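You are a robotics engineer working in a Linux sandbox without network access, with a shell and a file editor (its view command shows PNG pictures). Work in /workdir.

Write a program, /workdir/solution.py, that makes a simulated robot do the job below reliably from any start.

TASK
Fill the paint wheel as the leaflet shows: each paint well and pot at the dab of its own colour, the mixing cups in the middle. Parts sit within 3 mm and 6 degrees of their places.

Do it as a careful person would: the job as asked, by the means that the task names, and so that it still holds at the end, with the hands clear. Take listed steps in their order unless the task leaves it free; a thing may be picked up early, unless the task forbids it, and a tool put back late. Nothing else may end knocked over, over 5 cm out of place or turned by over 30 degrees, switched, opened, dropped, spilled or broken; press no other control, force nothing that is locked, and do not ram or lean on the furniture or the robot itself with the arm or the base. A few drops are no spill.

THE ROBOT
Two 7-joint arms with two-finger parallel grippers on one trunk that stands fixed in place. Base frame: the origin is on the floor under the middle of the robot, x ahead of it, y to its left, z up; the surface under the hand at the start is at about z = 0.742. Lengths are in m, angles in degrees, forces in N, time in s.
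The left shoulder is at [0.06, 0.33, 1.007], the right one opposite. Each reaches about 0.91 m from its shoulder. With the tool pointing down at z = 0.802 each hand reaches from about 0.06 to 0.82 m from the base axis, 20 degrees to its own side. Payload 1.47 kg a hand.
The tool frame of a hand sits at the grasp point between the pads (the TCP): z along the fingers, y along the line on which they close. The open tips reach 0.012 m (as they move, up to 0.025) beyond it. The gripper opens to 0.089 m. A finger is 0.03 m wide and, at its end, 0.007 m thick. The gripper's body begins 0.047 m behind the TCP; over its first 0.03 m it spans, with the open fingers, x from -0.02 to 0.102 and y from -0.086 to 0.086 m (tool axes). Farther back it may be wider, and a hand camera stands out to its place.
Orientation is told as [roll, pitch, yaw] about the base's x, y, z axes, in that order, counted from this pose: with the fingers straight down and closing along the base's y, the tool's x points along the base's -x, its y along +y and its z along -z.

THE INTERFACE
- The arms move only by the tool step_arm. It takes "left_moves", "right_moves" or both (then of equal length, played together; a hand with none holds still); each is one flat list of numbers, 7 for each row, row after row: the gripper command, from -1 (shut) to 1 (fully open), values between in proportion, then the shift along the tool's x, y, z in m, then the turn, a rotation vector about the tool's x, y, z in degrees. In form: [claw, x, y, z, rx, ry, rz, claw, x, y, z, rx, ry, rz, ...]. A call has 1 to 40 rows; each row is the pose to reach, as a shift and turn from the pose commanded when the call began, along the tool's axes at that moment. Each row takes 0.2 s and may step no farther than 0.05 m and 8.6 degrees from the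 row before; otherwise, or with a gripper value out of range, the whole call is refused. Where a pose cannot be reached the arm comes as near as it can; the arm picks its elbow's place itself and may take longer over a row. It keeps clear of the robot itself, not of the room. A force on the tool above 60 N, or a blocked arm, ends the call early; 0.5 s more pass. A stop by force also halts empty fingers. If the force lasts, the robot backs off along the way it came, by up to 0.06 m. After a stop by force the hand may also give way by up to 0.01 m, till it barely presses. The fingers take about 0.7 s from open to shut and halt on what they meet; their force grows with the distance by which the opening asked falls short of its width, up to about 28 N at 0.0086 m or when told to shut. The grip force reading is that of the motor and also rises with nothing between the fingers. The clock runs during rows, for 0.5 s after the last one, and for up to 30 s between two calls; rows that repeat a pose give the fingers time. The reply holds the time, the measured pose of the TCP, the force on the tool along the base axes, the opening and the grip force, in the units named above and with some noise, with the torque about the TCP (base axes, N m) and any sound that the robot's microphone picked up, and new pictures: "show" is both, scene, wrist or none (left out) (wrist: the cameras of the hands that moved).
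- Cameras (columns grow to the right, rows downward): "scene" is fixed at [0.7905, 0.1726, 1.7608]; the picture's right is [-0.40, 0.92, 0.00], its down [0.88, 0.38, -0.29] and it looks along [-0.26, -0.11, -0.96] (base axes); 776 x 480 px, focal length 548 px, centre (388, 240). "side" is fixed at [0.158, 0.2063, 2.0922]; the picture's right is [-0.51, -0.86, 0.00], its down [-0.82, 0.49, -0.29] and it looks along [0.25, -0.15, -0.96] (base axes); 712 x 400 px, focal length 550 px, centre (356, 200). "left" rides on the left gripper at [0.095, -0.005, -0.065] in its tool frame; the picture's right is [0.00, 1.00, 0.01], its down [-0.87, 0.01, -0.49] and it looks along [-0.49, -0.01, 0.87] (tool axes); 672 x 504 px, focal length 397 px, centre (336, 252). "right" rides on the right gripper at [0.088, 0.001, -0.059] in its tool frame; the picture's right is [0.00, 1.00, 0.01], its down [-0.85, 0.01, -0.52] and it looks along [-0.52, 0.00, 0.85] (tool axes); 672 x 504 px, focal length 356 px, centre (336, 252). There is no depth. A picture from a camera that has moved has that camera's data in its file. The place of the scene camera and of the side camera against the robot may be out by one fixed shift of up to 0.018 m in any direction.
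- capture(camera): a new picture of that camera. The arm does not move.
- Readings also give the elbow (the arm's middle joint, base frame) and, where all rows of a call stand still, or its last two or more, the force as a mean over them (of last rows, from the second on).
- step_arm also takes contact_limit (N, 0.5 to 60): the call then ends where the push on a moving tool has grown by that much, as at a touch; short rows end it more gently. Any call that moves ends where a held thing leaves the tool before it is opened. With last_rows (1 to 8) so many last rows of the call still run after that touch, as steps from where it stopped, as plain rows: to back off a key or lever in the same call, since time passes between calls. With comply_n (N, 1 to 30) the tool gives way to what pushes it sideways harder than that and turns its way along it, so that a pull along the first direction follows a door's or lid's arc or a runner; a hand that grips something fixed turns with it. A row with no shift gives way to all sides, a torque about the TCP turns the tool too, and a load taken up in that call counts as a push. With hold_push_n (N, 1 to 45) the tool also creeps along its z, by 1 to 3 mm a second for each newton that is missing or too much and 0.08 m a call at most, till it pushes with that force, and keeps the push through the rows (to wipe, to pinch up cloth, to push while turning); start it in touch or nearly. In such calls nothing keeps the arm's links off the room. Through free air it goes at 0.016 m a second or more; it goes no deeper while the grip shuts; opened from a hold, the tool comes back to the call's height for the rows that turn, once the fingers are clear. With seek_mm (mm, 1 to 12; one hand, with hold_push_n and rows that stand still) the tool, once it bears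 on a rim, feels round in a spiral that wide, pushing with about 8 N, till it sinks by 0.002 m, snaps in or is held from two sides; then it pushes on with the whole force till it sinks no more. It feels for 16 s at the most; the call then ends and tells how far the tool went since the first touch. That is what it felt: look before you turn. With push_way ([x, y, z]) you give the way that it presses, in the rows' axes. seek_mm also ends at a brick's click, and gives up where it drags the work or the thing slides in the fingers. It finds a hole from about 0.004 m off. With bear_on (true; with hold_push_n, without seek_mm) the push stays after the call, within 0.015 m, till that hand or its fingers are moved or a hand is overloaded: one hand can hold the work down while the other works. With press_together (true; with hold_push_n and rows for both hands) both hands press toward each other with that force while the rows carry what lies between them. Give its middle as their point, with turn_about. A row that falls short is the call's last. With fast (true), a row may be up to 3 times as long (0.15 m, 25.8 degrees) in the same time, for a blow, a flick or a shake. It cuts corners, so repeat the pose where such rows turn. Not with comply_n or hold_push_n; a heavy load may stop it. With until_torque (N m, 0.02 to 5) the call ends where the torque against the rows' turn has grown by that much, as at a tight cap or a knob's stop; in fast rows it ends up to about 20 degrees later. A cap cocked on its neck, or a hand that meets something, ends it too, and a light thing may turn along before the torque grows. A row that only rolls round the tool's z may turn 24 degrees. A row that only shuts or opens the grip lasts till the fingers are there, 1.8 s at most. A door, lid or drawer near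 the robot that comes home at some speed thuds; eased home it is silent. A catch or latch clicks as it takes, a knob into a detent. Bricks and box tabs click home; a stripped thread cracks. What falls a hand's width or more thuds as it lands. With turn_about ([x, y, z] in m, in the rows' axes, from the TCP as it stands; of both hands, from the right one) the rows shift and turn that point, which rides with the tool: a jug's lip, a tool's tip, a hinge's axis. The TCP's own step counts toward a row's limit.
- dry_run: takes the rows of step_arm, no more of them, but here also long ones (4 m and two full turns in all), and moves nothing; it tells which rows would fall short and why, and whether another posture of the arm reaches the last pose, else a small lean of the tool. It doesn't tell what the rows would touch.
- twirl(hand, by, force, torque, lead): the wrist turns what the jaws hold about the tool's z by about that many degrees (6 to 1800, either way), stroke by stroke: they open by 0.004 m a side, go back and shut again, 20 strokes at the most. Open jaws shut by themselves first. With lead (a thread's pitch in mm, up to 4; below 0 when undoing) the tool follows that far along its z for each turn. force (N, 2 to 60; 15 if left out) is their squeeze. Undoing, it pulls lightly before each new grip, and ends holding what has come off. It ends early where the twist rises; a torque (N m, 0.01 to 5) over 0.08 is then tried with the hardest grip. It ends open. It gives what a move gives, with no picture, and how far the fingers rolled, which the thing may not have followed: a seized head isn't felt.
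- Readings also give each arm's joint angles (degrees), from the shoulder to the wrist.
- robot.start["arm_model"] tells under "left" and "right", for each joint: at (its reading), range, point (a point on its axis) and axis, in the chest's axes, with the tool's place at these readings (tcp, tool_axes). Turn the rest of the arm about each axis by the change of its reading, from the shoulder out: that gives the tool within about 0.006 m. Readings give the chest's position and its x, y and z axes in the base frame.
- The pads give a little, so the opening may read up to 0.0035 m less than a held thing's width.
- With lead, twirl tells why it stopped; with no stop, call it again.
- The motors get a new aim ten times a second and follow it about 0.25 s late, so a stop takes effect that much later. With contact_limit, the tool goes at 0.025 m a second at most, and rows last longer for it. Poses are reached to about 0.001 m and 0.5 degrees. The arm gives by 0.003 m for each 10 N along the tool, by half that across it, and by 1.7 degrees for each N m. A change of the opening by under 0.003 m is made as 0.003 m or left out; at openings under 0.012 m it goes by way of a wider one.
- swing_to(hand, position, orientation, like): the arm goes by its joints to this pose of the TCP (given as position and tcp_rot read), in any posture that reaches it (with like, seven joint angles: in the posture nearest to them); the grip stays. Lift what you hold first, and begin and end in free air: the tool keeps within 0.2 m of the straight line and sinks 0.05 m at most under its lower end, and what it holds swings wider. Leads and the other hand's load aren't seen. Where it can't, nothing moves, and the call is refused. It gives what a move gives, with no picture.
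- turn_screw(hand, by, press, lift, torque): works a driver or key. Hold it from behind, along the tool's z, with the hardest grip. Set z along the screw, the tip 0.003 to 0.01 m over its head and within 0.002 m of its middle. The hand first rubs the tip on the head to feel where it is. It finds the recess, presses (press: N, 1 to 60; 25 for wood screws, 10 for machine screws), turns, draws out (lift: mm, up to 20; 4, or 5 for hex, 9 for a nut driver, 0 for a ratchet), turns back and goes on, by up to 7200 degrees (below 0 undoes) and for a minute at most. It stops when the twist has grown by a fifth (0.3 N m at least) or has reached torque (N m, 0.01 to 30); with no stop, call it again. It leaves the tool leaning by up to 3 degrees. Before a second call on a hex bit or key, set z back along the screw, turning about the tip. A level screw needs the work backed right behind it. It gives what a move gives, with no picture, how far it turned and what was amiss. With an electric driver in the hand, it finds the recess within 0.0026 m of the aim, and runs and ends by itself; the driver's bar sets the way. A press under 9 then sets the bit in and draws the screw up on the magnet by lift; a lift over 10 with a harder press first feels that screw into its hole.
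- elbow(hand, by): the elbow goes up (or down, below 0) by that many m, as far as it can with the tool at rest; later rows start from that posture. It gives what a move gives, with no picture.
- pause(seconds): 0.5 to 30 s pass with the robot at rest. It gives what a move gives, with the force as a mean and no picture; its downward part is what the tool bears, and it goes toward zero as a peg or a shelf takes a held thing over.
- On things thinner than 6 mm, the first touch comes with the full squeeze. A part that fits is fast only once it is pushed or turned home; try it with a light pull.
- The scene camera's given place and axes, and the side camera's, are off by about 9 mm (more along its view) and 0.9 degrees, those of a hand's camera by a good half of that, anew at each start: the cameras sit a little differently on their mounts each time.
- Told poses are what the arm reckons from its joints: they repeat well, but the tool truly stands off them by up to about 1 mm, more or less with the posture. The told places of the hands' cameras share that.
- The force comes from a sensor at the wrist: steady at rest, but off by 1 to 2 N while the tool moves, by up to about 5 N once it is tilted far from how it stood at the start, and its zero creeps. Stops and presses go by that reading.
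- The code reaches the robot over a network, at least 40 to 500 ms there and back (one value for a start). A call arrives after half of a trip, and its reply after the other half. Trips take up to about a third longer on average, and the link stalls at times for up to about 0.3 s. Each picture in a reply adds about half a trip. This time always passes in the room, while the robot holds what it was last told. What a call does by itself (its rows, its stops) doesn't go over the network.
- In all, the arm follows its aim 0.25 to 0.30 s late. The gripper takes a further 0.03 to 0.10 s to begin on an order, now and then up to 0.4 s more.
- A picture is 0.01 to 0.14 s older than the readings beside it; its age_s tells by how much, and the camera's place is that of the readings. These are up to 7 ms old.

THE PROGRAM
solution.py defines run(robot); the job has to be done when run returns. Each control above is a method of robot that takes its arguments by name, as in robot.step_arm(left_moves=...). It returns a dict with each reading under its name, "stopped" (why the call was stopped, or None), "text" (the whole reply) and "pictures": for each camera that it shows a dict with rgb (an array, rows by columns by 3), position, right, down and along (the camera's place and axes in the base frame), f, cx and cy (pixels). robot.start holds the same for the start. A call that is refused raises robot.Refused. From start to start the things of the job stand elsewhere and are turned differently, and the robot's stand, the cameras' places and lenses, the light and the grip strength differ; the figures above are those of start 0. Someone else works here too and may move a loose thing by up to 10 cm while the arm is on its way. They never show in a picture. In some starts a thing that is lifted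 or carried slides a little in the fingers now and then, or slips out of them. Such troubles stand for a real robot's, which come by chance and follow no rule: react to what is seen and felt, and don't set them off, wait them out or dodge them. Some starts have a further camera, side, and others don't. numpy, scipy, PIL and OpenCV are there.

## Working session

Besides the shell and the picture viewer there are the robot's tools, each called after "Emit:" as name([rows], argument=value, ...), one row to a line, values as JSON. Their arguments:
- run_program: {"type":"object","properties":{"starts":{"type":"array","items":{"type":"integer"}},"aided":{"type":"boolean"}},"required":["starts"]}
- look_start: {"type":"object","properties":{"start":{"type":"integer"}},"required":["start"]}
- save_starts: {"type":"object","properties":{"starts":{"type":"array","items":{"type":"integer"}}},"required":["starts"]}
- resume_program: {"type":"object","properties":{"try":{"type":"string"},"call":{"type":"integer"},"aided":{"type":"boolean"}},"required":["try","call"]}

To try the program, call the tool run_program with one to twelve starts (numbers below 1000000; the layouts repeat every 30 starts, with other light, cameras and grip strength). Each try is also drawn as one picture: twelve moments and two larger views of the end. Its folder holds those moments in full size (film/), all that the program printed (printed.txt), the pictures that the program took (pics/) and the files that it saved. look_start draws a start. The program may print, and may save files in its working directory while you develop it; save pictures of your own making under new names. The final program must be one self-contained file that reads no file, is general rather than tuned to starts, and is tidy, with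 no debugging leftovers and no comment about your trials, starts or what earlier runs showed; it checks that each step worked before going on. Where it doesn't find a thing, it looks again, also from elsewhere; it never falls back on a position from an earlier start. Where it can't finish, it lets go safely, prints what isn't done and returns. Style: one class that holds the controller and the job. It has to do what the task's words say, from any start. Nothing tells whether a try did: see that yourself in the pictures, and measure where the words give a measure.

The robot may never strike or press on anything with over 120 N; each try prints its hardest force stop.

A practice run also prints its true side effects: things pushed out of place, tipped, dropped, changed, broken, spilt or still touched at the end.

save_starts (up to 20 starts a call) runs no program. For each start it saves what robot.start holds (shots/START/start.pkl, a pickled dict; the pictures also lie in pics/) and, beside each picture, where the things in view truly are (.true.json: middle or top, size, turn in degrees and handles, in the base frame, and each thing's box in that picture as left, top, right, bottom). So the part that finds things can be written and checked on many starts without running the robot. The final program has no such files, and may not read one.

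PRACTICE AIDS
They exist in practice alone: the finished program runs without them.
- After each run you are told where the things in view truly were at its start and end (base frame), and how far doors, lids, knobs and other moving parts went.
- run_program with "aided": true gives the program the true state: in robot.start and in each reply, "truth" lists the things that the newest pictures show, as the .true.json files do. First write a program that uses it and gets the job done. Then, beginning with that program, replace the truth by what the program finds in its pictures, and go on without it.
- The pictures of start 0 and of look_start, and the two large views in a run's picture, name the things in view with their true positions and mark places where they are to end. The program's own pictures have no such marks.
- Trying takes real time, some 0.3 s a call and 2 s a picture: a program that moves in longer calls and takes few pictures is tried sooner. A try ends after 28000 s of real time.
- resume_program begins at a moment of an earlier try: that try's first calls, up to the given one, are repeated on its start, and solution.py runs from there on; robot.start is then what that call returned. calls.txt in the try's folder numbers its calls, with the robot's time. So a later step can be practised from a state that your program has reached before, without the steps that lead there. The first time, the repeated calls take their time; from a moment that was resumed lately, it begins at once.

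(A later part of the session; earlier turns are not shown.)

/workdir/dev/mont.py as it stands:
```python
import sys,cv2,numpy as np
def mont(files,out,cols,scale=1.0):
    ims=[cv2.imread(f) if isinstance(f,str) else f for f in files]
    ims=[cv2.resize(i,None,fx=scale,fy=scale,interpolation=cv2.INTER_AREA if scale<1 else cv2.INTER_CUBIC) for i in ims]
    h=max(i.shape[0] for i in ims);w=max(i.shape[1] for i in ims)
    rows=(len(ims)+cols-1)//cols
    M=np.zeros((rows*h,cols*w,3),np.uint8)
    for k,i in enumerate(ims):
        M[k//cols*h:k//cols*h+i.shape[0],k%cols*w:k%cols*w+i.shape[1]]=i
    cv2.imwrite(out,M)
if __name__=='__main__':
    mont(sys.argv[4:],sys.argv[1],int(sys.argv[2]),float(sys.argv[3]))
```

View /workdir/view/a.png

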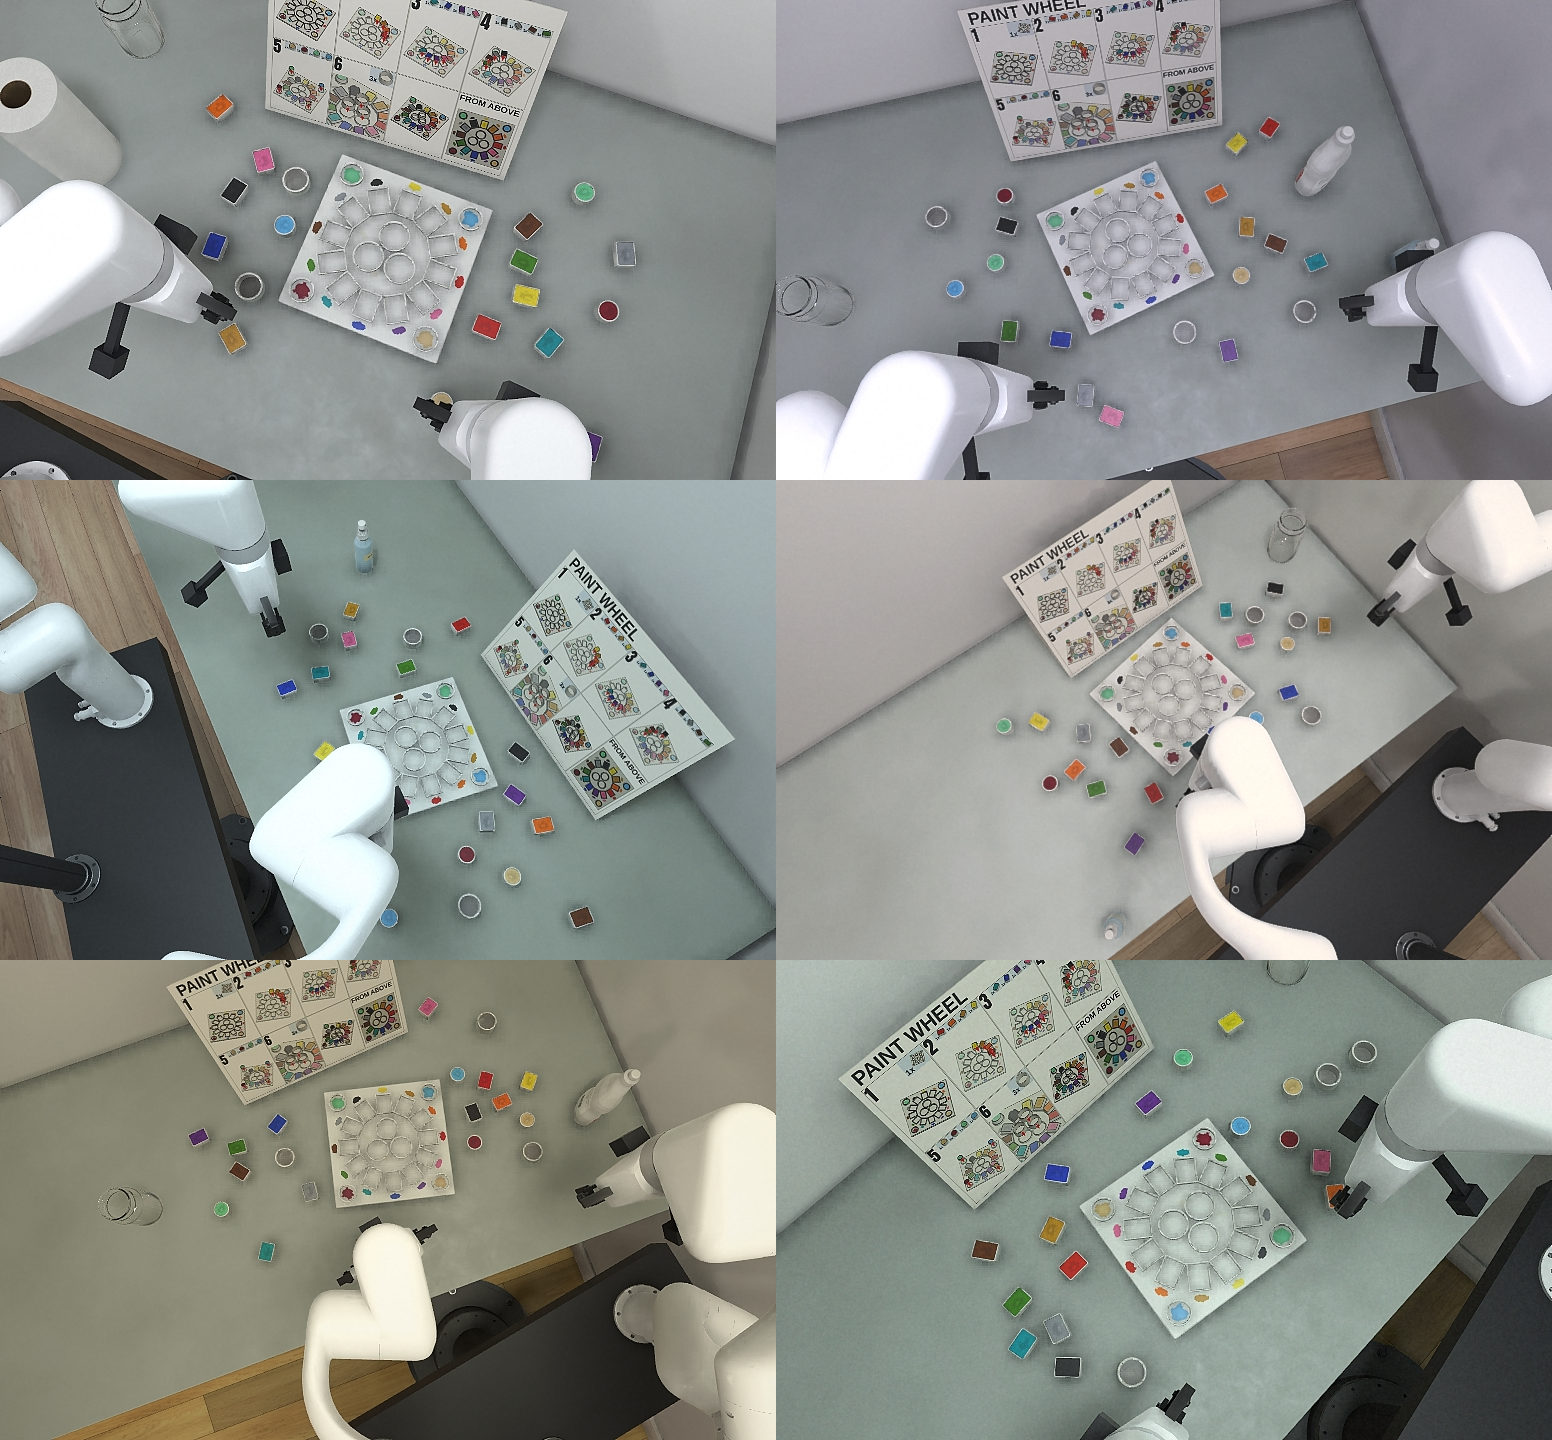

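```bash
cd /workdir; python3 dev/mont.py view/a.png 3 0.8 shots/{7,8,9,10,11,12,13,14,15,16,17,18}/pics/000_scene.png; python3 dev/mont.py view/b.png 3 0.8 shots/{19,20,21,22,23,24,25,26,27,28,29,0}/pics/000_scene.png
```

```text
(no output)
```

View /workdir/view/a.png

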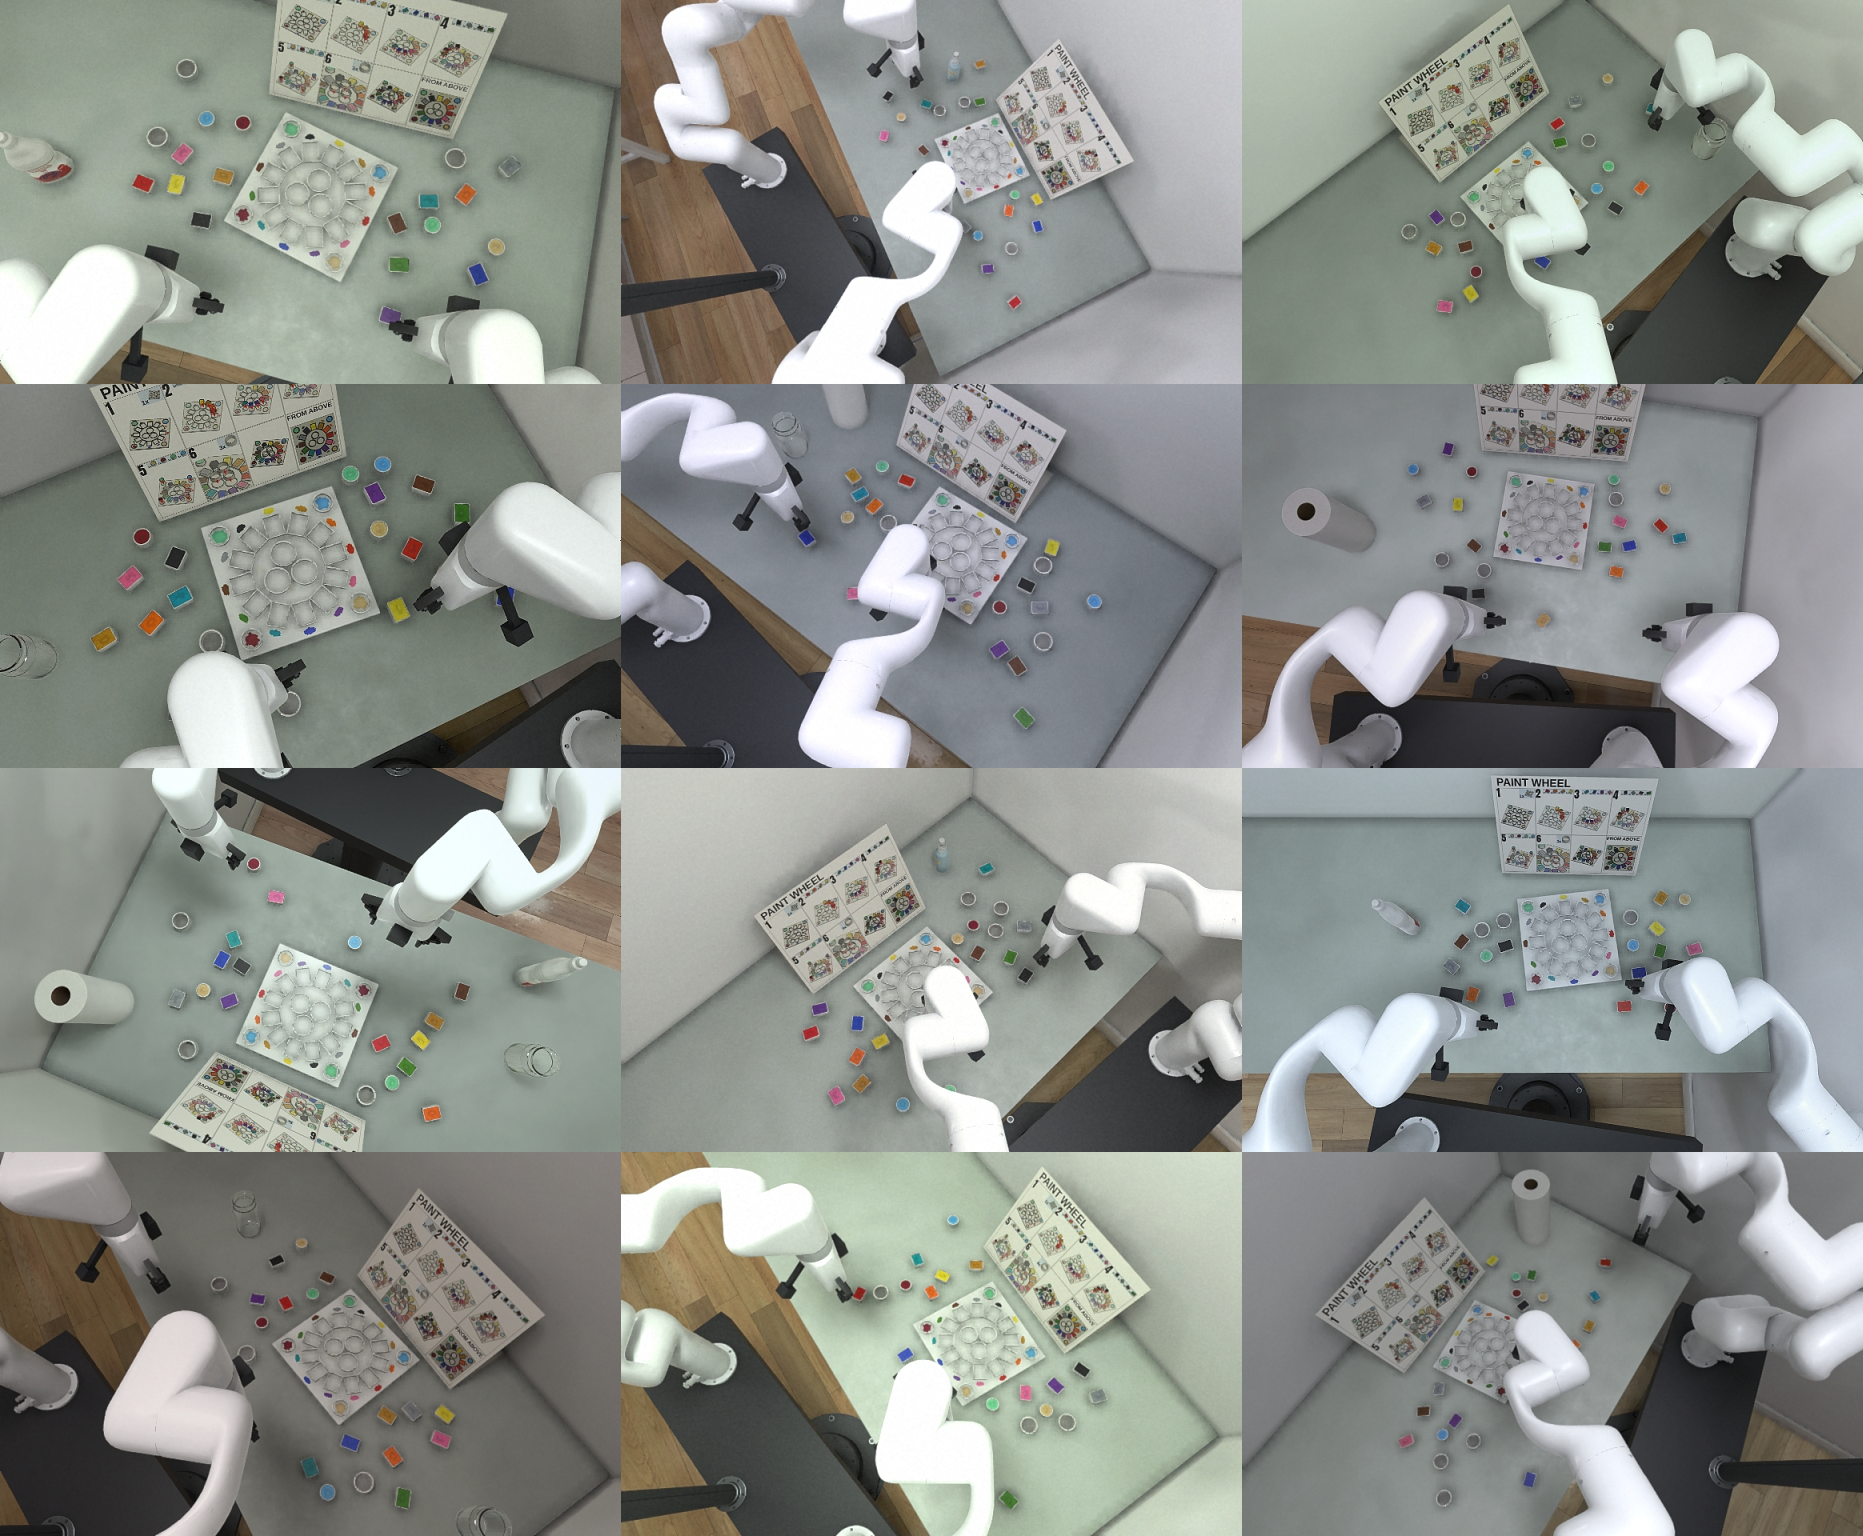

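View /workdir/view/b.png

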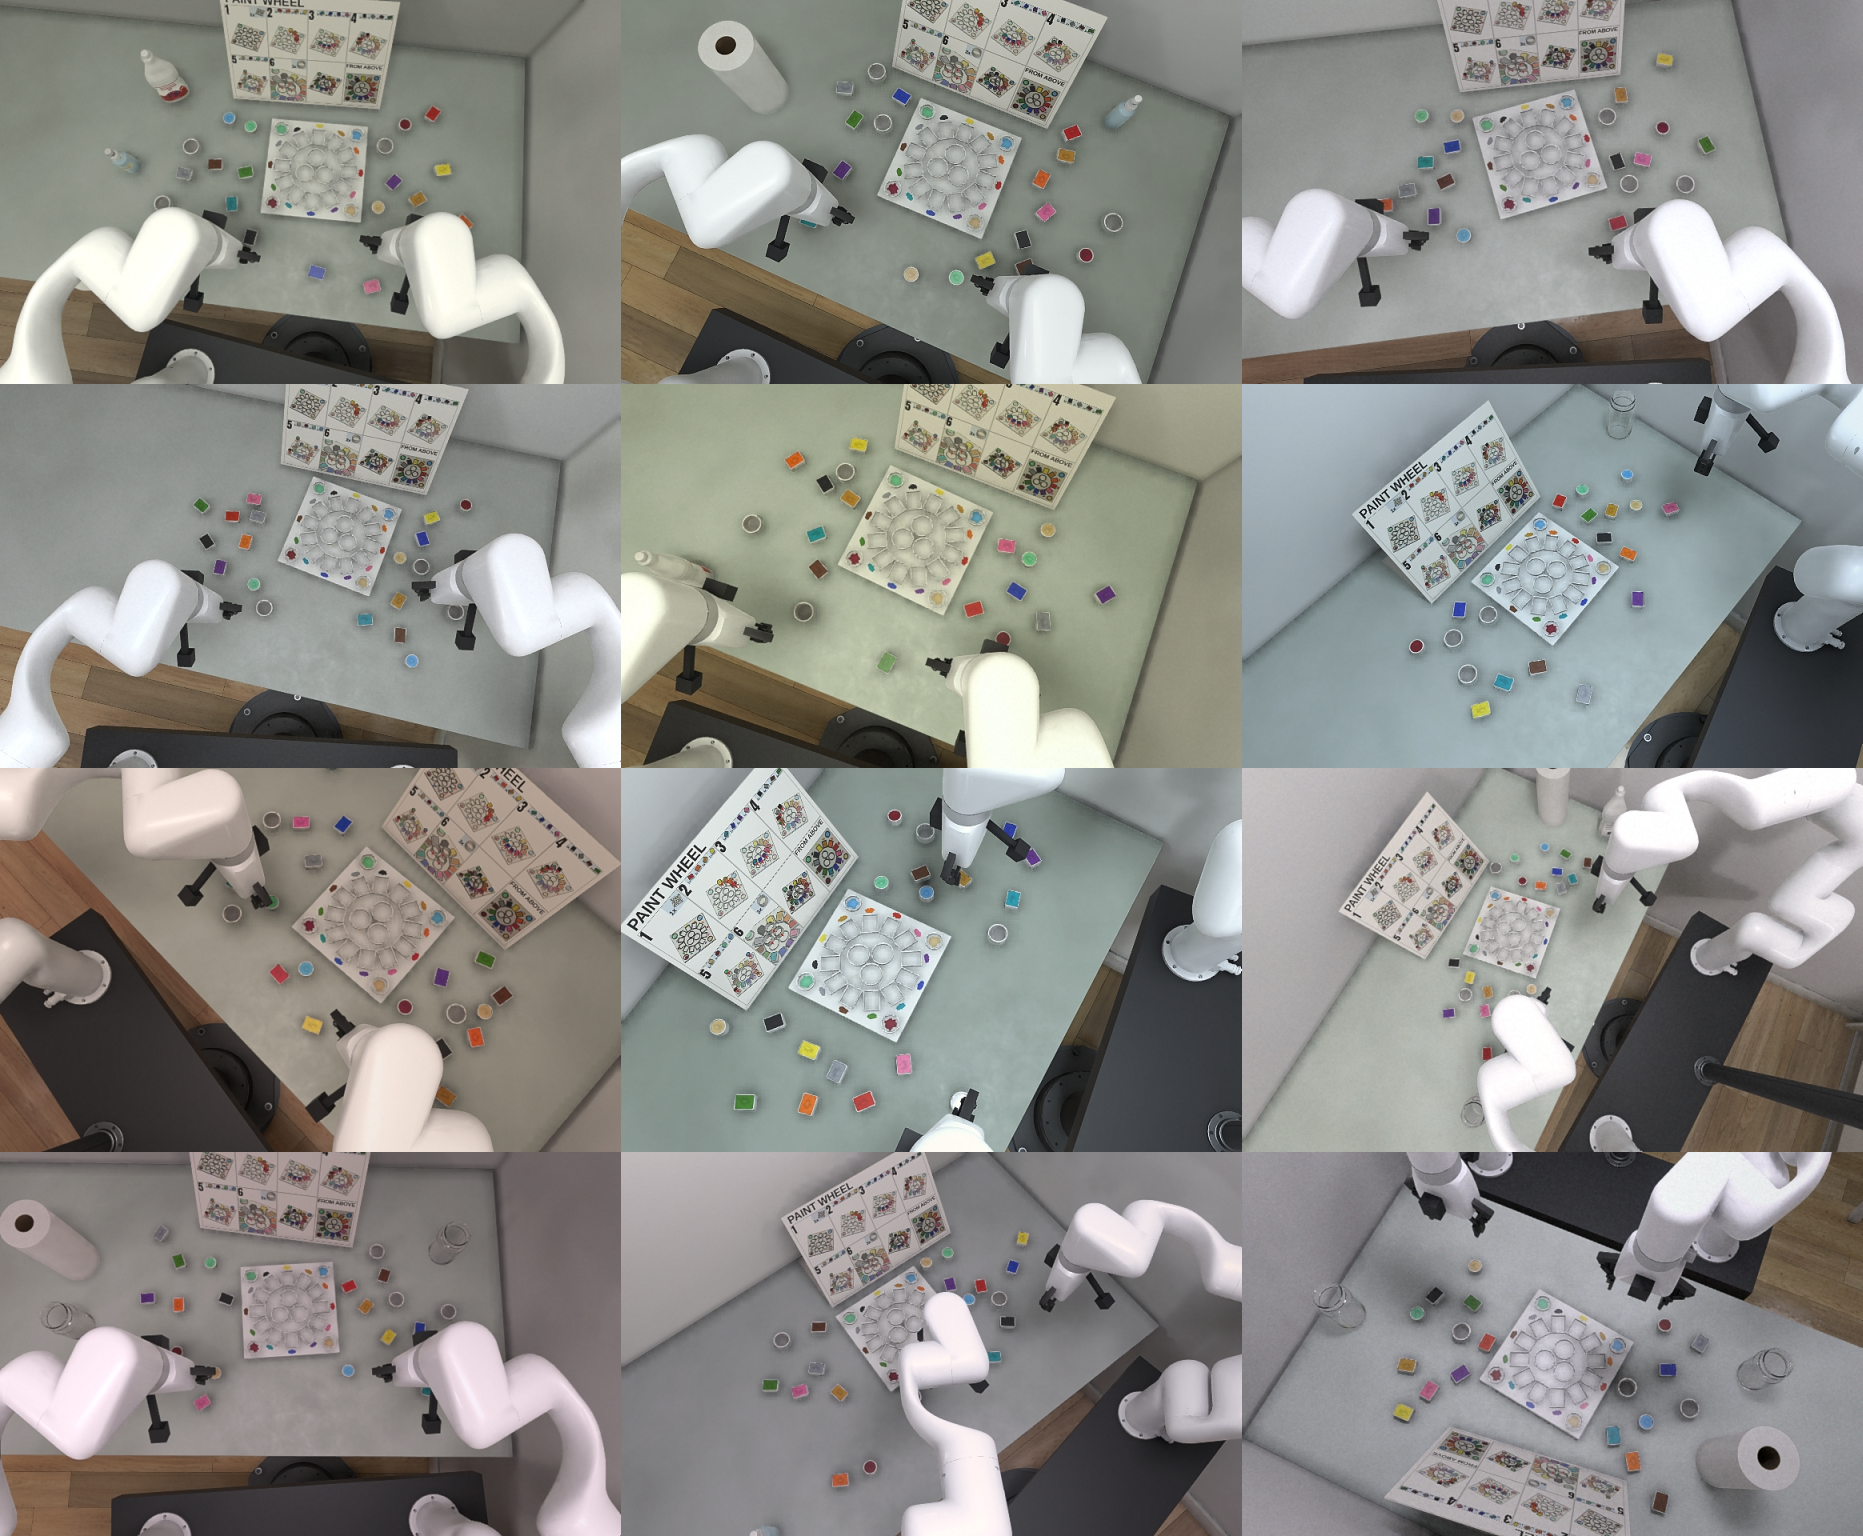

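```bash
cd /workdir; cat > dev/base.py <<'E'
import numpy as np, pickle, cv2
from scipy.spatial.transform import Rotation as Rot
R0=np.diag([-1.,1.,-1.])
def rpy(r,p,y): return Rot.from_euler('xyz',[r,p,y],degrees=True).as_matrix()@R0
class Arm:
    def __init__(s,robot):
        s.r=robot; s.last=robot.start; s.n=0
        s.p={h:np.array(robot.start[h+'_position']) for h in('left','right')}
        s.R={h:rpy(*robot.start[h+'_tcp_rot']) for h in('left','right')}
        s.g={h:robot.start[h+'_opening']/0.089*2-1 for h in('left','right')}
    def move(s,h,p=None,R=None,g=None,step=0.045,hold=0,**kw):
        p=s.p[h] if p is None else np.array(p,float); R=s.R[h] if R is None else R
        if g is not None: s.g[h]=float(np.clip(g/0.089*2-1,-1,1))
        d=s.R[h].T@(p-s.p[h]); rv=Rot.from_matrix(s.R[h].T@R).as_rotvec(degrees=True)
        n=int(max(1,np.ceil(np.linalg.norm(d)/step),np.ceil(np.linalg.norm(rv)/8)))
        rows=[]
        for i in list(range(1,n+1))+[n]*hold: rows+=[s.g[h],*(d*i/n),*(rv*i/n)]
        o=s.r.step_arm(**{h+'_moves':[float(x) for x in rows]},**kw); s.last=o
        s.p[h]=p; s.R[h]=R
        e=np.array(o[h+'_position'])-p
        print(h,'t',o['time'],'to',p.round(4),'err',(e*1000).round(1),o[h+'_tcp_rot'],'F',o[h+'_ft_force'],'open',o[h+'_opening'],o[h+'_finger_force'],o['stopped'],o[h+'_joint angles'])
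        if o['stopped'] or np.linalg.norm(e)>0.004:
            print(o['text']); s.p[h]=np.array(o[h+'_position']); s.R[h]=rpy(*o[h+'_tcp_rot'])
        return o
    def shot(s,c,name=None):
        o=s.r.capture(camera=c); s.n+=1
        pickle.dump({'pic':o['pictures'][c],'o':{k:v for k,v in o.items() if k!='pictures'},'last':{k:v for k,v in s.last.items() if k!='pictures'}},open('%s.pkl'%(name or 'shot%02d_%s'%(s.n,c)),'wb'))
        return o
E
cat dev/base.py > solution.py; cat >> solution.py <<'E'
def run(robot):
    a=Arm(robot)
    print(robot.start.keys()); print(robot.start.get('truth'))
    a.move('right',[0.40,-0.35,1.05])
    a.move('left',[0.72,0.05,1.03],rpy(0,-15,0)); o=a.shot('left'); print(o.keys()); print(o['text']); print(o.get('truth'))
    a.move('left',[0.80,0.1,0.98],rpy(0,-15,0)); a.shot('left')
    a.move('left',[0.80,-0.02,0.98],rpy(0,-15,0)); a.shot('left')
    a.move('left',[0.68,0.03,1.0],rpy(0,29,0)); a.shot('left')
    a.move('left',[0.68,0.03,0.92],rpy(0,29,0)); a.shot('left')
    a.move('left',[0.62,0.03,0.86],rpy(0,0,0)); a.shot('left')
    a.move('left',[0.56,0.03,0.80],rpy(0,0,0)); a.shot('left')
    a.move('left',[0.53,0.13,0.80],rpy(0,0,0)); a.shot('left')
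    a.move('left',[0.50,0.21,0.81],rpy(0,0,0)); a.shot('left')
    a.move('left',[0.60,0.21,0.81],rpy(0,0,0)); a.shot('left')
    a.move('left',[0.60,0.25,0.90],rpy(0,0,0)); a.shot('left')
    for g in (0.06,0.045,0.03,0.0):
        a.move('left',g=g); a.shot('left')
    a.move('left',[0.40,0.35,1.05],g=0.089); a.shot('scene'); a.shot('side')
    o=robot.dry_run(left_moves=[1,-0.6,0,0.28,0,0,0]); print(o)
    o=robot.dry_run(left_moves=[1,-0.3,0,0.28,0,0,0,1,-0.3,0,0.28,0,0,90,1,-0.3,0,0.28,0,0,-90]); print(o)
E
```

```text
(no output)
```

Emit:
run_program(starts=[1], aided=true)

```text
start 1: the program ran to its end; ended at 28 s after 36 calls; force stops 0; side effects: none; picture: runs/003_start1/film.png
truly, at the start (base frame, m): paint wheel base middle [0.624, 0.028, 0.752], turned -86.0 degrees; lemon yellow paint well middle [0.658, -0.197, 0.751], turned -77.0 degrees; ochre paint well middle [0.4, 0.183, 0.751], turned 57.0 degrees; orange paint well middle [0.73, 0.392, 0.751], turned -19.0 degrees; scarlet paint well middle [0.586, -0.161, 0.751], turned -87.0 degrees; rose paint well middle [0.677, 0.28, 0.751], turned -138.0 degrees; violet paint well middle [0.491, -0.368, 0.751], turned -176.0 degrees; ultramarine paint well middle [0.516, 0.281, 0.751], turned -171.0 degrees; turquoise paint well middle [0.606, -0.257, 0.751], turned -16.0 degrees; sap green paint well middle [0.706, -0.172, 0.751], turned 89.0 degrees; umber paint well middle [0.764, -0.156, 0.751], turned 159.0 degrees; pale grey paint well middle [0.789, -0.313, 0.751], turned -153.0 degrees; lamp black paint well middle [0.61, 0.297, 0.751], turned 175.0 degrees; sky blue gouache pot middle [0.594, 0.196, 0.753], turned 128.0 degrees; mint green gouache pot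 middle [0.855, -0.216, 0.753], turned 129.0 degrees; crimson gouache pot middle [0.691, -0.321, 0.753], turned 14.0 degrees
truly, at the end (base frame, m): paint wheel base middle [0.624, 0.028, 0.752], turned -86.0 degrees; lemon yellow paint well middle [0.658, -0.197, 0.751], turned -77.0 degrees; ochre paint well middle [0.4, 0.183, 0.751], turned 57.0 degrees; orange paint well middle [0.73, 0.392, 0.751], turned -19.0 degrees; scarlet paint well middle [0.586, -0.161, 0.751], turned -87.0 degrees; rose paint well middle [0.677, 0.28, 0.751], turned -138.0 degrees; violet paint well middle [0.491, -0.368, 0.751], turned -176.0 degrees; ultramarine paint well middle [0.516, 0.281, 0.751], turned -171.0 degrees; turquoise paint well middle [0.606, -0.257, 0.751], turned -16.0 degrees; sap green paint well middle [0.706, -0.172, 0.751], turned 89.0 degrees; umber paint well middle [0.764, -0.156, 0.751], turned 159.0 degrees; pale grey paint well middle [0.789, -0.313, 0.751], turned -153.0 degrees; lamp black paint well middle [0.61, 0.297, 0.751], turned 175.0 degrees; sky blue gouache pot middle [0.594, 0.196, 0.753], turned 128.0 degrees; mint green gouache pot middle [0.855, -0.216, 0.753], turned 129.0 degrees; crimson gouache pot middle [0.691, -0.321, 0.753], turned 14.0 degrees
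 degrees; another posture of the arm reaches the last pose)', 'truth': [{'name': 'paint wheel base', 'centre': [0.624, 0.028, 0.752], 'size': [0.266, 0.266, 0.019], 'yaw': -86.0, 'tilt': 0, 'foot_top_z': [0.742, 0.761]}, {'name': 'lemon yellow paint well', 'centre': [0.658, -0.197, 0.751], 'size': [0.039, 0.03, 0.018], 'yaw': -77.0, 'tilt': 0, 'foot_top_z': [0.742, 0.76]}, {'name': 'ochre paint well', 'centre': [0.4, 0.183, 0.751], 'size': [0.039, 0.03, 0.018], 'yaw': 57.0, 'tilt': 0, 'foot_top_z': [0.742, 0.76]}, {'name': 'orange paint well', 'centre': [0.73, 0.392, 0.751], 'size': [0.039, 0.03, 0.018], 'yaw': -19.0, 'tilt': 0, 'foot_top_z': [0.742, 0.76]}, {'name': 'scarlet paint well', 'centre': [0.586, -0.161, 0.751], 'size': [0.039, 0.03, 0.018], 'yaw': -87.0, 'tilt': 0, 'foot_top_z': [0.742, 0.76]}, {'name': 'rose paint well', 'centre': [0.677, 0.28, 0.751], 'size': [0.039, 0.03, 0.018], 'yaw': -138.0, 'tilt': 0, 'foot_top_z': [0.742, 0.76]}, {'name': 'violet paint well', 'centre': [0.491, -0.368, 0.751], 'size': [0.039, 0.03, 0.018], 'yaw': -176.0, 'tilt': 0, 'foot_top_z': [0.742, 0.76]}, {'name': 'ultramarine paint well', 'centre': [0.516, 0.281, 0.751], 'size': [0.039, 0.03, 0.018], 'yaw': -171.0, 'tilt': 0, 'foot_top_z': [0.742, 0.76]}, {'name': 'turquoise paint well', 'centre': [0.606, -0.257, 0.751], 'size': [0.039, 0.03, 0.018], 'yaw': -16.0, 'tilt': 0, 'foot_top_z': [0.742, 0.76]}, {'name': 'sap green paint well', 'centre': [0.706, -0.172, 0.751], 'size': [0.039, 0.03, 0.018], 'yaw': 89.0, 'tilt': 0, 'foot_top_z': [0.742, 0.76]}, {'name': 'umber paint well', 'centre': [0.764, -0.156, 0.751], 'size': [0.039, 0.03, 0.018], 'yaw': 159.0, 'tilt': 0, 'foot_top_z': [0.742, 0.76]}, {'name': 'pale grey paint well', 'centre': [0.789, -0.313, 0.751], 'size': [0.039,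 0.03, 0.018], 'yaw': -153.0, 'tilt': 0, 'foot_top_z': [0.742, 0.76]}, {'name': 'lamp black paint well', 'centre': [0.61, 0.297, 0.751], 'size': [0.039, 0.03, 0.018], 'yaw': 175.0, 'tilt': 0, 'foot_top_z': [0.742, 0.76]}, {'name': 'sky blue gouache pot', 'centre': [0.594, 0.196, 0.753], 'size': [0.033, 0.033, 0.021], 'yaw': 128.0, 'tilt': 0, 'foot_top_z': [0.742, 0.763]}, {'name': 'mint green gouache pot', 'centre': [0.855, -0.216, 0.753], 'size': [0.033, 0.033, 0.021], 'yaw': 129.0, 'tilt': 0, 'foot_top_z': [0.742, 0.763]}, {'name': 'crimson gouache pot', 'centre': [0.691, -0.321, 0.753], 'size': [0.033, 0.033, 0.021], 'yaw': 14.0, 'tilt': 0, 'foot_top_z': [0.742, 0.763]}], 'pictures': {}}
```

```bash
cd /workdir; ls runs/003_start1 runs/003_start1/pics; cut -c1-400 runs/003_start1/printed.txt; cat runs/003_start1/calls.txt | cut -c1-200 | head; python3 dev/mont.py view/a.png 2 1.4 $(ls runs/003_start1/pics/*left.png | sed -n 2,5p)
```

```text
runs/003_start1:
calls.txt
film
film.png
pics
printed.txt
shot01_left.pkl
shot02_left.pkl
shot03_left.pkl
shot04_left.pkl
shot05_left.pkl
shot06_left.pkl
shot07_left.pkl
shot08_left.pkl
shot09_left.pkl
shot10_left.pkl
shot11_left.pkl
shot12_left.pkl
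shot13_left.pkl
shot14_left.pkl
shot15_left.pkl
shot16_scene.pkl
shot17_side.pkl
solution.py

runs/003_start1/pics:
000_left.json
000_left.png
000_right.json
000_right.png
000_scene.json
000_scene.png
000_side.json
000_side.png
003_left.json
003_left.png
006_left.json
006_left.png
008_left.json
008_left.png
010_left.json
010_left.png
012_left.json
012_left.png
015_left.json
015_left.png
017_left.json
017_left.png
019_left.json
019_left.png
021_left.json
021_left.png
024_left.json
024_left.png
026_left.json
026_left.png
028_left.json
028_left.png
030_left.json
030_left.png
033_left.json
033_left.png
035_left.json
035_left.png
037_scene.json
037_scene.png
038_side.json
038_side.png
dict_keys(['stopped', 'text', 'time', 'left_position', 'left_tcp_rot', 'left_ft_force', 'left_moment', 'left_opening', 'left_finger_force', 'left_joint angles', 'left_elbow', 'right_position', 'right_tcp_rot', 'right_ft_force', 'right_moment', 'right_opening', 'right_finger_force', 'right_joint angles', 'right_elbow', 'chest position', 'chest axes', 'truth', 'pictures', 'arm_model'])
[{'name': 'paint wheel base', 'centre': [0.624, 0.028, 0.752], 'size': [0.266, 0.266, 0.019], 'yaw': -86.0, 'tilt': 0, 'foot_top_z': [0.742, 0.761]}, {'name': 'lemon yellow paint well', 'centre': [0.658, -0.197, 0.751], 'size': [0.039, 0.03, 0.018], 'yaw': -77.0, 'tilt': 0, 'foot_top_z': [0.742, 0.76]}, {'name': 'ochre paint well', 'centre': [0.4, 0.183, 0.751], 'size': [0.039, 0.03, 0.018], 'yaw'
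right t 2.2 to [ 0.4  -0.35  1.05] err [ 0.   0.7 -0.5] [0.0, 0.0, 0.1] F [0.3, -0.1, -0.3] open 0.0888 0.0 None [53.2, -39.5, -41.1, 127.7, -24.9, 84.6, -158.4]
left t 4.4 to [0.72 0.05 1.03] err [-0.2 -0.5 -0.2] [0.0, -14.9, -0.1] F [-0.1, -0.1, 0.6] open 0.0888 0.0 None [42.8, 49.1, -41.5, 46.6, 26.4, 77.8, -165.8]
dict_keys(['stopped', 'text', 'taken', 'truth', 'pictures'])
taken
[{'name': 'paint wheel base', 'centre': [0.624, 0.028, 0.752], 'size': [0.266, 0.266, 0.019], 'yaw': -86.0, 'tilt': 0, 'foot_top_z': [0.742, 0.761]}, {'name': 'lemon yellow paint well', 'centre': [0.658, -0.197, 0.751], 'size': [0.039, 0.03, 0.018], 'yaw': -77.0, 'tilt': 0, 'foot_top_z': [0.742, 0.76]}, {'name': 'ochre paint well', 'centre': [0.4, 0.183, 0.751], 'size': [0.039, 0.03, 0.018], 'yaw'
left t 5.8 to [0.8  0.1  0.98] err [-39.9 -24.2  23.8] [-0.1, -15.0, 0.0] F [-0.4, -0.3, -0.1] open 0.0888 0.1 None [28.5, 61.6, -33.1, 23.5, 25.1, 83.7, -164.3]
time: 5.8
left_position: [0.7601, 0.0758, 1.0038]
left_tcp_rot: [-0.1, -15.0, 0.0]
left_ft_force: [-0.4, -0.3, -0.1]
left_moment: [0.03, -0.08, 0.02]
left_opening: 0.0888
left_finger_force: 0.1
left_joint angles: [28.5, 61.6, -33.1, 23.5, 25.1, 83.7, -164.3]
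left_elbow: [0.3188, 0.222, 1.108]
left hand out of reach, approached as far as the arm can: row 2 (row 2: the arm is stretched; short by 0.017 m and 0.0 degrees)
right_position: [0.4004, -0.3489, 1.0498]
right_tcp_rot: [0.0, 0.0, 0.1]
right_ft_force: [0.3, -0.2, 0.1]
right_moment: [0.04, 0.04, 0.01]
right_opening: 0.0888
right_finger_force: 0.0
right_joint angles: [53.2, -39.4, -41.2, 127.6, -24.8, 84.6, -158.4]
right_elbow: [-0.0049, -0.4752, 1.2581]
left joints allow a turn about the tool's z of: [10.0, -340.0]
chest position: [-0.0, -0.0001, 1.0071]
chest axes: [[1.0, 0.0001, 0.0], [-0.0001, 1.0, 0.0], [0.0, 0.0, 1.0]]
left t 6.8 to [ 0.8  -0.02  0.98] err [-39.8  95.   22.8] [-0.1, -15.1, 0.0] F [-0.2, 0.2, 0.0] open 0.0888 0.1 None [28.4, 61.8, -33.0, 23.3, 25.0, 83.6, -164.2]
time: 6.8
left_position: [0.7602, 0.075, 1.0028]
left_tcp_rot: [-0.1, -15.1, 0.0]
left_ft_force: [-0.2, 0.2, 0.0]
left_moment: [-0.04, -0.04, 0.0]
left_opening: 0.0888
left_finger_force: 0.1
left_joint angles: [28.4, 61.8, -33.0, 23.3, 25.0, 83.6, -164.2]
left_elbow: [0.3192, 0.2219, 1.107]
left hand out of reach, approached as far as the arm can: row 1 (row 1: the arm is stretched; short by 0.034 m and 0.0 degrees)
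right_position: [0.4004, -0.349, 1.0498]
right_tcp_rot: [0.0, 0.0, 0.1]
right_ft_force: [0.3, -0.3, -0.1]
right_moment: [0.04, 0.04, 0.0]
right_opening: 0.0888
right_finger_force: 0.0
right_joint angles: [53.2, -39.4, -41.2, 127.6, -24.8, 84.6, -158.4]
right_elbow: [-0.0049, -0.4752, 1.2581]
left joints allow a turn about the tool's z of: [10.0, -340.0]
chest position: [-0.0, -0.0001, 1.0071]
chest axes: [[1.0, 0.0, 0.0], [0.0, 1.0, 0.0], [0.0, 0.0, 1.0]]
left t 8.1 to [0.68 0.03 1.  ] err [78.3 44.7  3.4] [-0.3, -14.8, 0.1] F [-0.2, -0.3, -0.2] open 0.0888 0.0 None [26.2, 64.5, -31.9, 17.0, 25.1, 86.5, -163.1]
time: 8.1
left_position: [0.7583, 0.0747, 1.0034]
left_tcp_rot: [-0.3, -14.8, 0.1]
left_ft_force: [-0.2, -0.3, -0.2]
left_moment: [0.03, -0.05, 0.01]
left_opening: 0.0888
left_finger_force: 0.0
left_joint angles: [26.2, 64.5, -31.9, 17.0, 25.1, 86.5, -163.1]
left_elbow: [0.3271, 0.2302, 1.0931]
left hand out of reach, approached as far as the arm can: row 1 (row 1: the arm is stretched; short by 0.014 m and 7.0 degrees)
right_position: [0.4002, -0.3491, 1.0498]
right_tcp_rot: [0.0, 0.0, 0.1]
right_ft_force: [0.2, -0.3, 0.0]
right_moment: [0.04, 0.04, 0.0]
right_opening: 0.0888
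right_finger_force: 0.0
right_joint angles: [53.2, -39.4, -41.2, 127.6, -24.8, 84.6, -158.4]
right_elbow: [-0.0049, -0.4752, 1.2581]
left joints allow a turn about the tool's z of: [10.0, -340.0]
chest position: [-0.0001, -0.0002, 1.0071]
chest axes: [[1.0, 0.0, 0.0001], [0.0, 1.0, 0.0001], [-0.0001, -0.0001, 1.0]]
left t 9.1 to [0.68 0.03 0.92] err [75.9 45.7 80.7] [0.0, -13.9, 0.0] F [-0.1, 0.0, -0.2] open 0.0888 0.0 None [28.5, 61.1, -31.6, 24.3, 23.7, 84.3, -164.1]
time: 9.1
left_position: [0.7559, 0.0757, 1.0007]
left_tcp_rot: [0.0, -13.9, 0.0]
left_ft_force: [-0.1, 0.0, -0.2]
left_moment: [-0.01, -0.04, 0.0]
left_opening: 0.0888
left_finger_force: 0.0
left_joint angles: [28.5, 61.1, -31.6, 24.3, 23.7, 84.3, -164.1]
left_elbow: [0.318, 0.2211, 1.1089]
left hand out of reach, approached as far as the arm can: row 1 (row 1: the arm is stretched; short by 0.017 m and 7.0 degrees)
right_position: [0.4004, -0.3489, 1.0499]
right_tcp_rot: [0.0, 0.0, 0.1]
right_ft_force: [0.2, -0.3, -0.1]
right_moment: [0.04, 0.04, 0.0]
right_opening: 0.0888
right_finger_force: 0.0
right_joint angles: [53.3, -39.4, -41.2, 127.6, -24.8, 84.6, -158.4]
right_elbow: [-0.0049, -0.4752, 1.2581]
left joints allow a turn about the tool's z of: [10.0, -340.0]
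chest position: [-0.0, -0.0001, 1.0071]
chest axes: [[1.0, 0.0, 0.0], [0.0, 1.0, 0.0], [0.0, 0.0, 1.0]]
left t 11.2 to [0.62 0.03 0.86] err [-0.7 -1.1  0.4] [-0.1, -0.1, 0.0] F [-0.4, 0.0, -0.3] open 0.0888 0.1 None [50.1, 42.0, -30.8, 80.4, 22.6, 63.5, -164.2]
left t 12.6 to [0.56 0.03 0.8 ] err [-0.1 -2.   0.5] [-0.1, -0.2, 0.0] F [0.2, -0.6, -0.2] open 0.0888 0.2 None [55.9, 37.0, -29.2, 99.1, 22.6, 49.6, -163.2]
left t 14.0 to [0.53 0.13 0.8 ] err [-0.4 -2.  -0.2] [-0.2, -0.2, -0.1] F [0.0, -0.1, 0.2] open 0.0888 0.1 None [55.3, 25.5, -33.5, 118.2, 21.2, 41.7, -171.7]
left t 16.0 to [0.5  0.21 0.81] err [ 0.4 -1.4 -0.2] [-0.1, -0.1, -0.1] F [-0.2, -0.1, 0.1] open 0.0888 0.0 None [52.9, 15.1, -37.5, 130.7, 15.0, 38.1, -175.5]
left t 17.6 to [0.6  0.21 0.81] err [ 0.2 -2.  -0.4] [-0.1, 0.0, -0.1] F [-0.6, -0.2, -0.2] open 0.0888 0.0 None [29.1, 28.5, -18.1, 107.6, 12.1, 45.8, -175.5]
left t 19.1 to [0.6  0.25 0.9 ] err [ 0.6 -1.9  0. ] [-0.1, -0.1, -0.1] F [0.2, 0.0, -0.4] open 0.0888 0.1 None [22.2, 18.7, -15.1, 105.0, 5.9, 56.9, -175.5]
left t 21.0 to [0.6  0.25 0.9 ] err [ 0.4 -1.  -1.1] [-0.1, -0.1, 0.0] F [-0.2, 0.1, -0.1] open 0.06 0.1 None [22.1, 18.7, -15.2, 105.2, 5.9, 56.8, -175.6]
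left t 22.3 to [0.6  0.25 0.9 ] err [ 0.5 -0.9 -0.8] [-0.1, -0.1, 0.0] F [-0.2, 0.2, -0.1] open 0.0448 0.0 None [22.1, 18.7, -15.2, 105.2, 5.9, 56.7, -175.6]
left t 23.5 to [0.6  0.25 0.9 ] err [ 0.5 -0.9 -0.9] [-0.1, -0.1, 0.0] F [-0.2, -0.1, -0.2] open 0.03 0.2 None [22.1, 18.7, -15.2, 105.2, 5.9, 56.7, -175.6]
left t 24.9 to [0.6  0.25 0.9 ] err [ 0.5 -0.9 -0.9] [-0.1, -0.1, 0.0] F [-0.3, -0.1, -0.1] open 0.0 22.5 None [22.1, 18.7, -15.2, 105.2, 5.9, 56.7, -175.6]
left t 27.1 to [0.4  0.35 1.05] err [ 0.   0.1 -0.7] [-0.4, -0.1, -0.1] F [-0.1, -0.3, 0.3] open 0.0888 0.0 None [17.7, -28.6, -16.8, 129.0, -7.7, 78.5, -175.7]
{'stopped': None, 'text': 'left hand would fall short: row 1 (row 1: joint 7 at its end (1 is at the shoulder); short by 0.25 m and 0.0 degrees; no clear posture reaches the last pose from here)', 'left hand would fall short': 'row 1 (row 1: joint 7 at its end (1 is at the shoulder); short by 0.25 m and 0.0 degrees; no clear posture reaches the last pose from here)', 'truth': [{'name': 'paint whee
{'stopped': None, 'text': 'left hand would fall short: row 2, 3 (row 2: joint 7 at its end (1 is at the shoulder); short by 0.0 m and 63.0 degrees; another posture of the arm reaches the last pose)', 'left hand would fall short': 'row 2, 3 (row 2: joint 7 at its end (1 is at the shoulder); short by 0.0 m and 63.0 degrees; another posture of the arm reaches the last pose)', 'truth': [{'name': 'pain
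1 2.2 s step_arm
2 4.4 s step_arm
3 4.5 s capture
4 5.8 s step_arm
5 5.9 s capture
6 6.8 s step_arm
7 6.9 s capture
8 8.1 s step_arm
9 8.2 s capture
10 9.1 s step_arm
```

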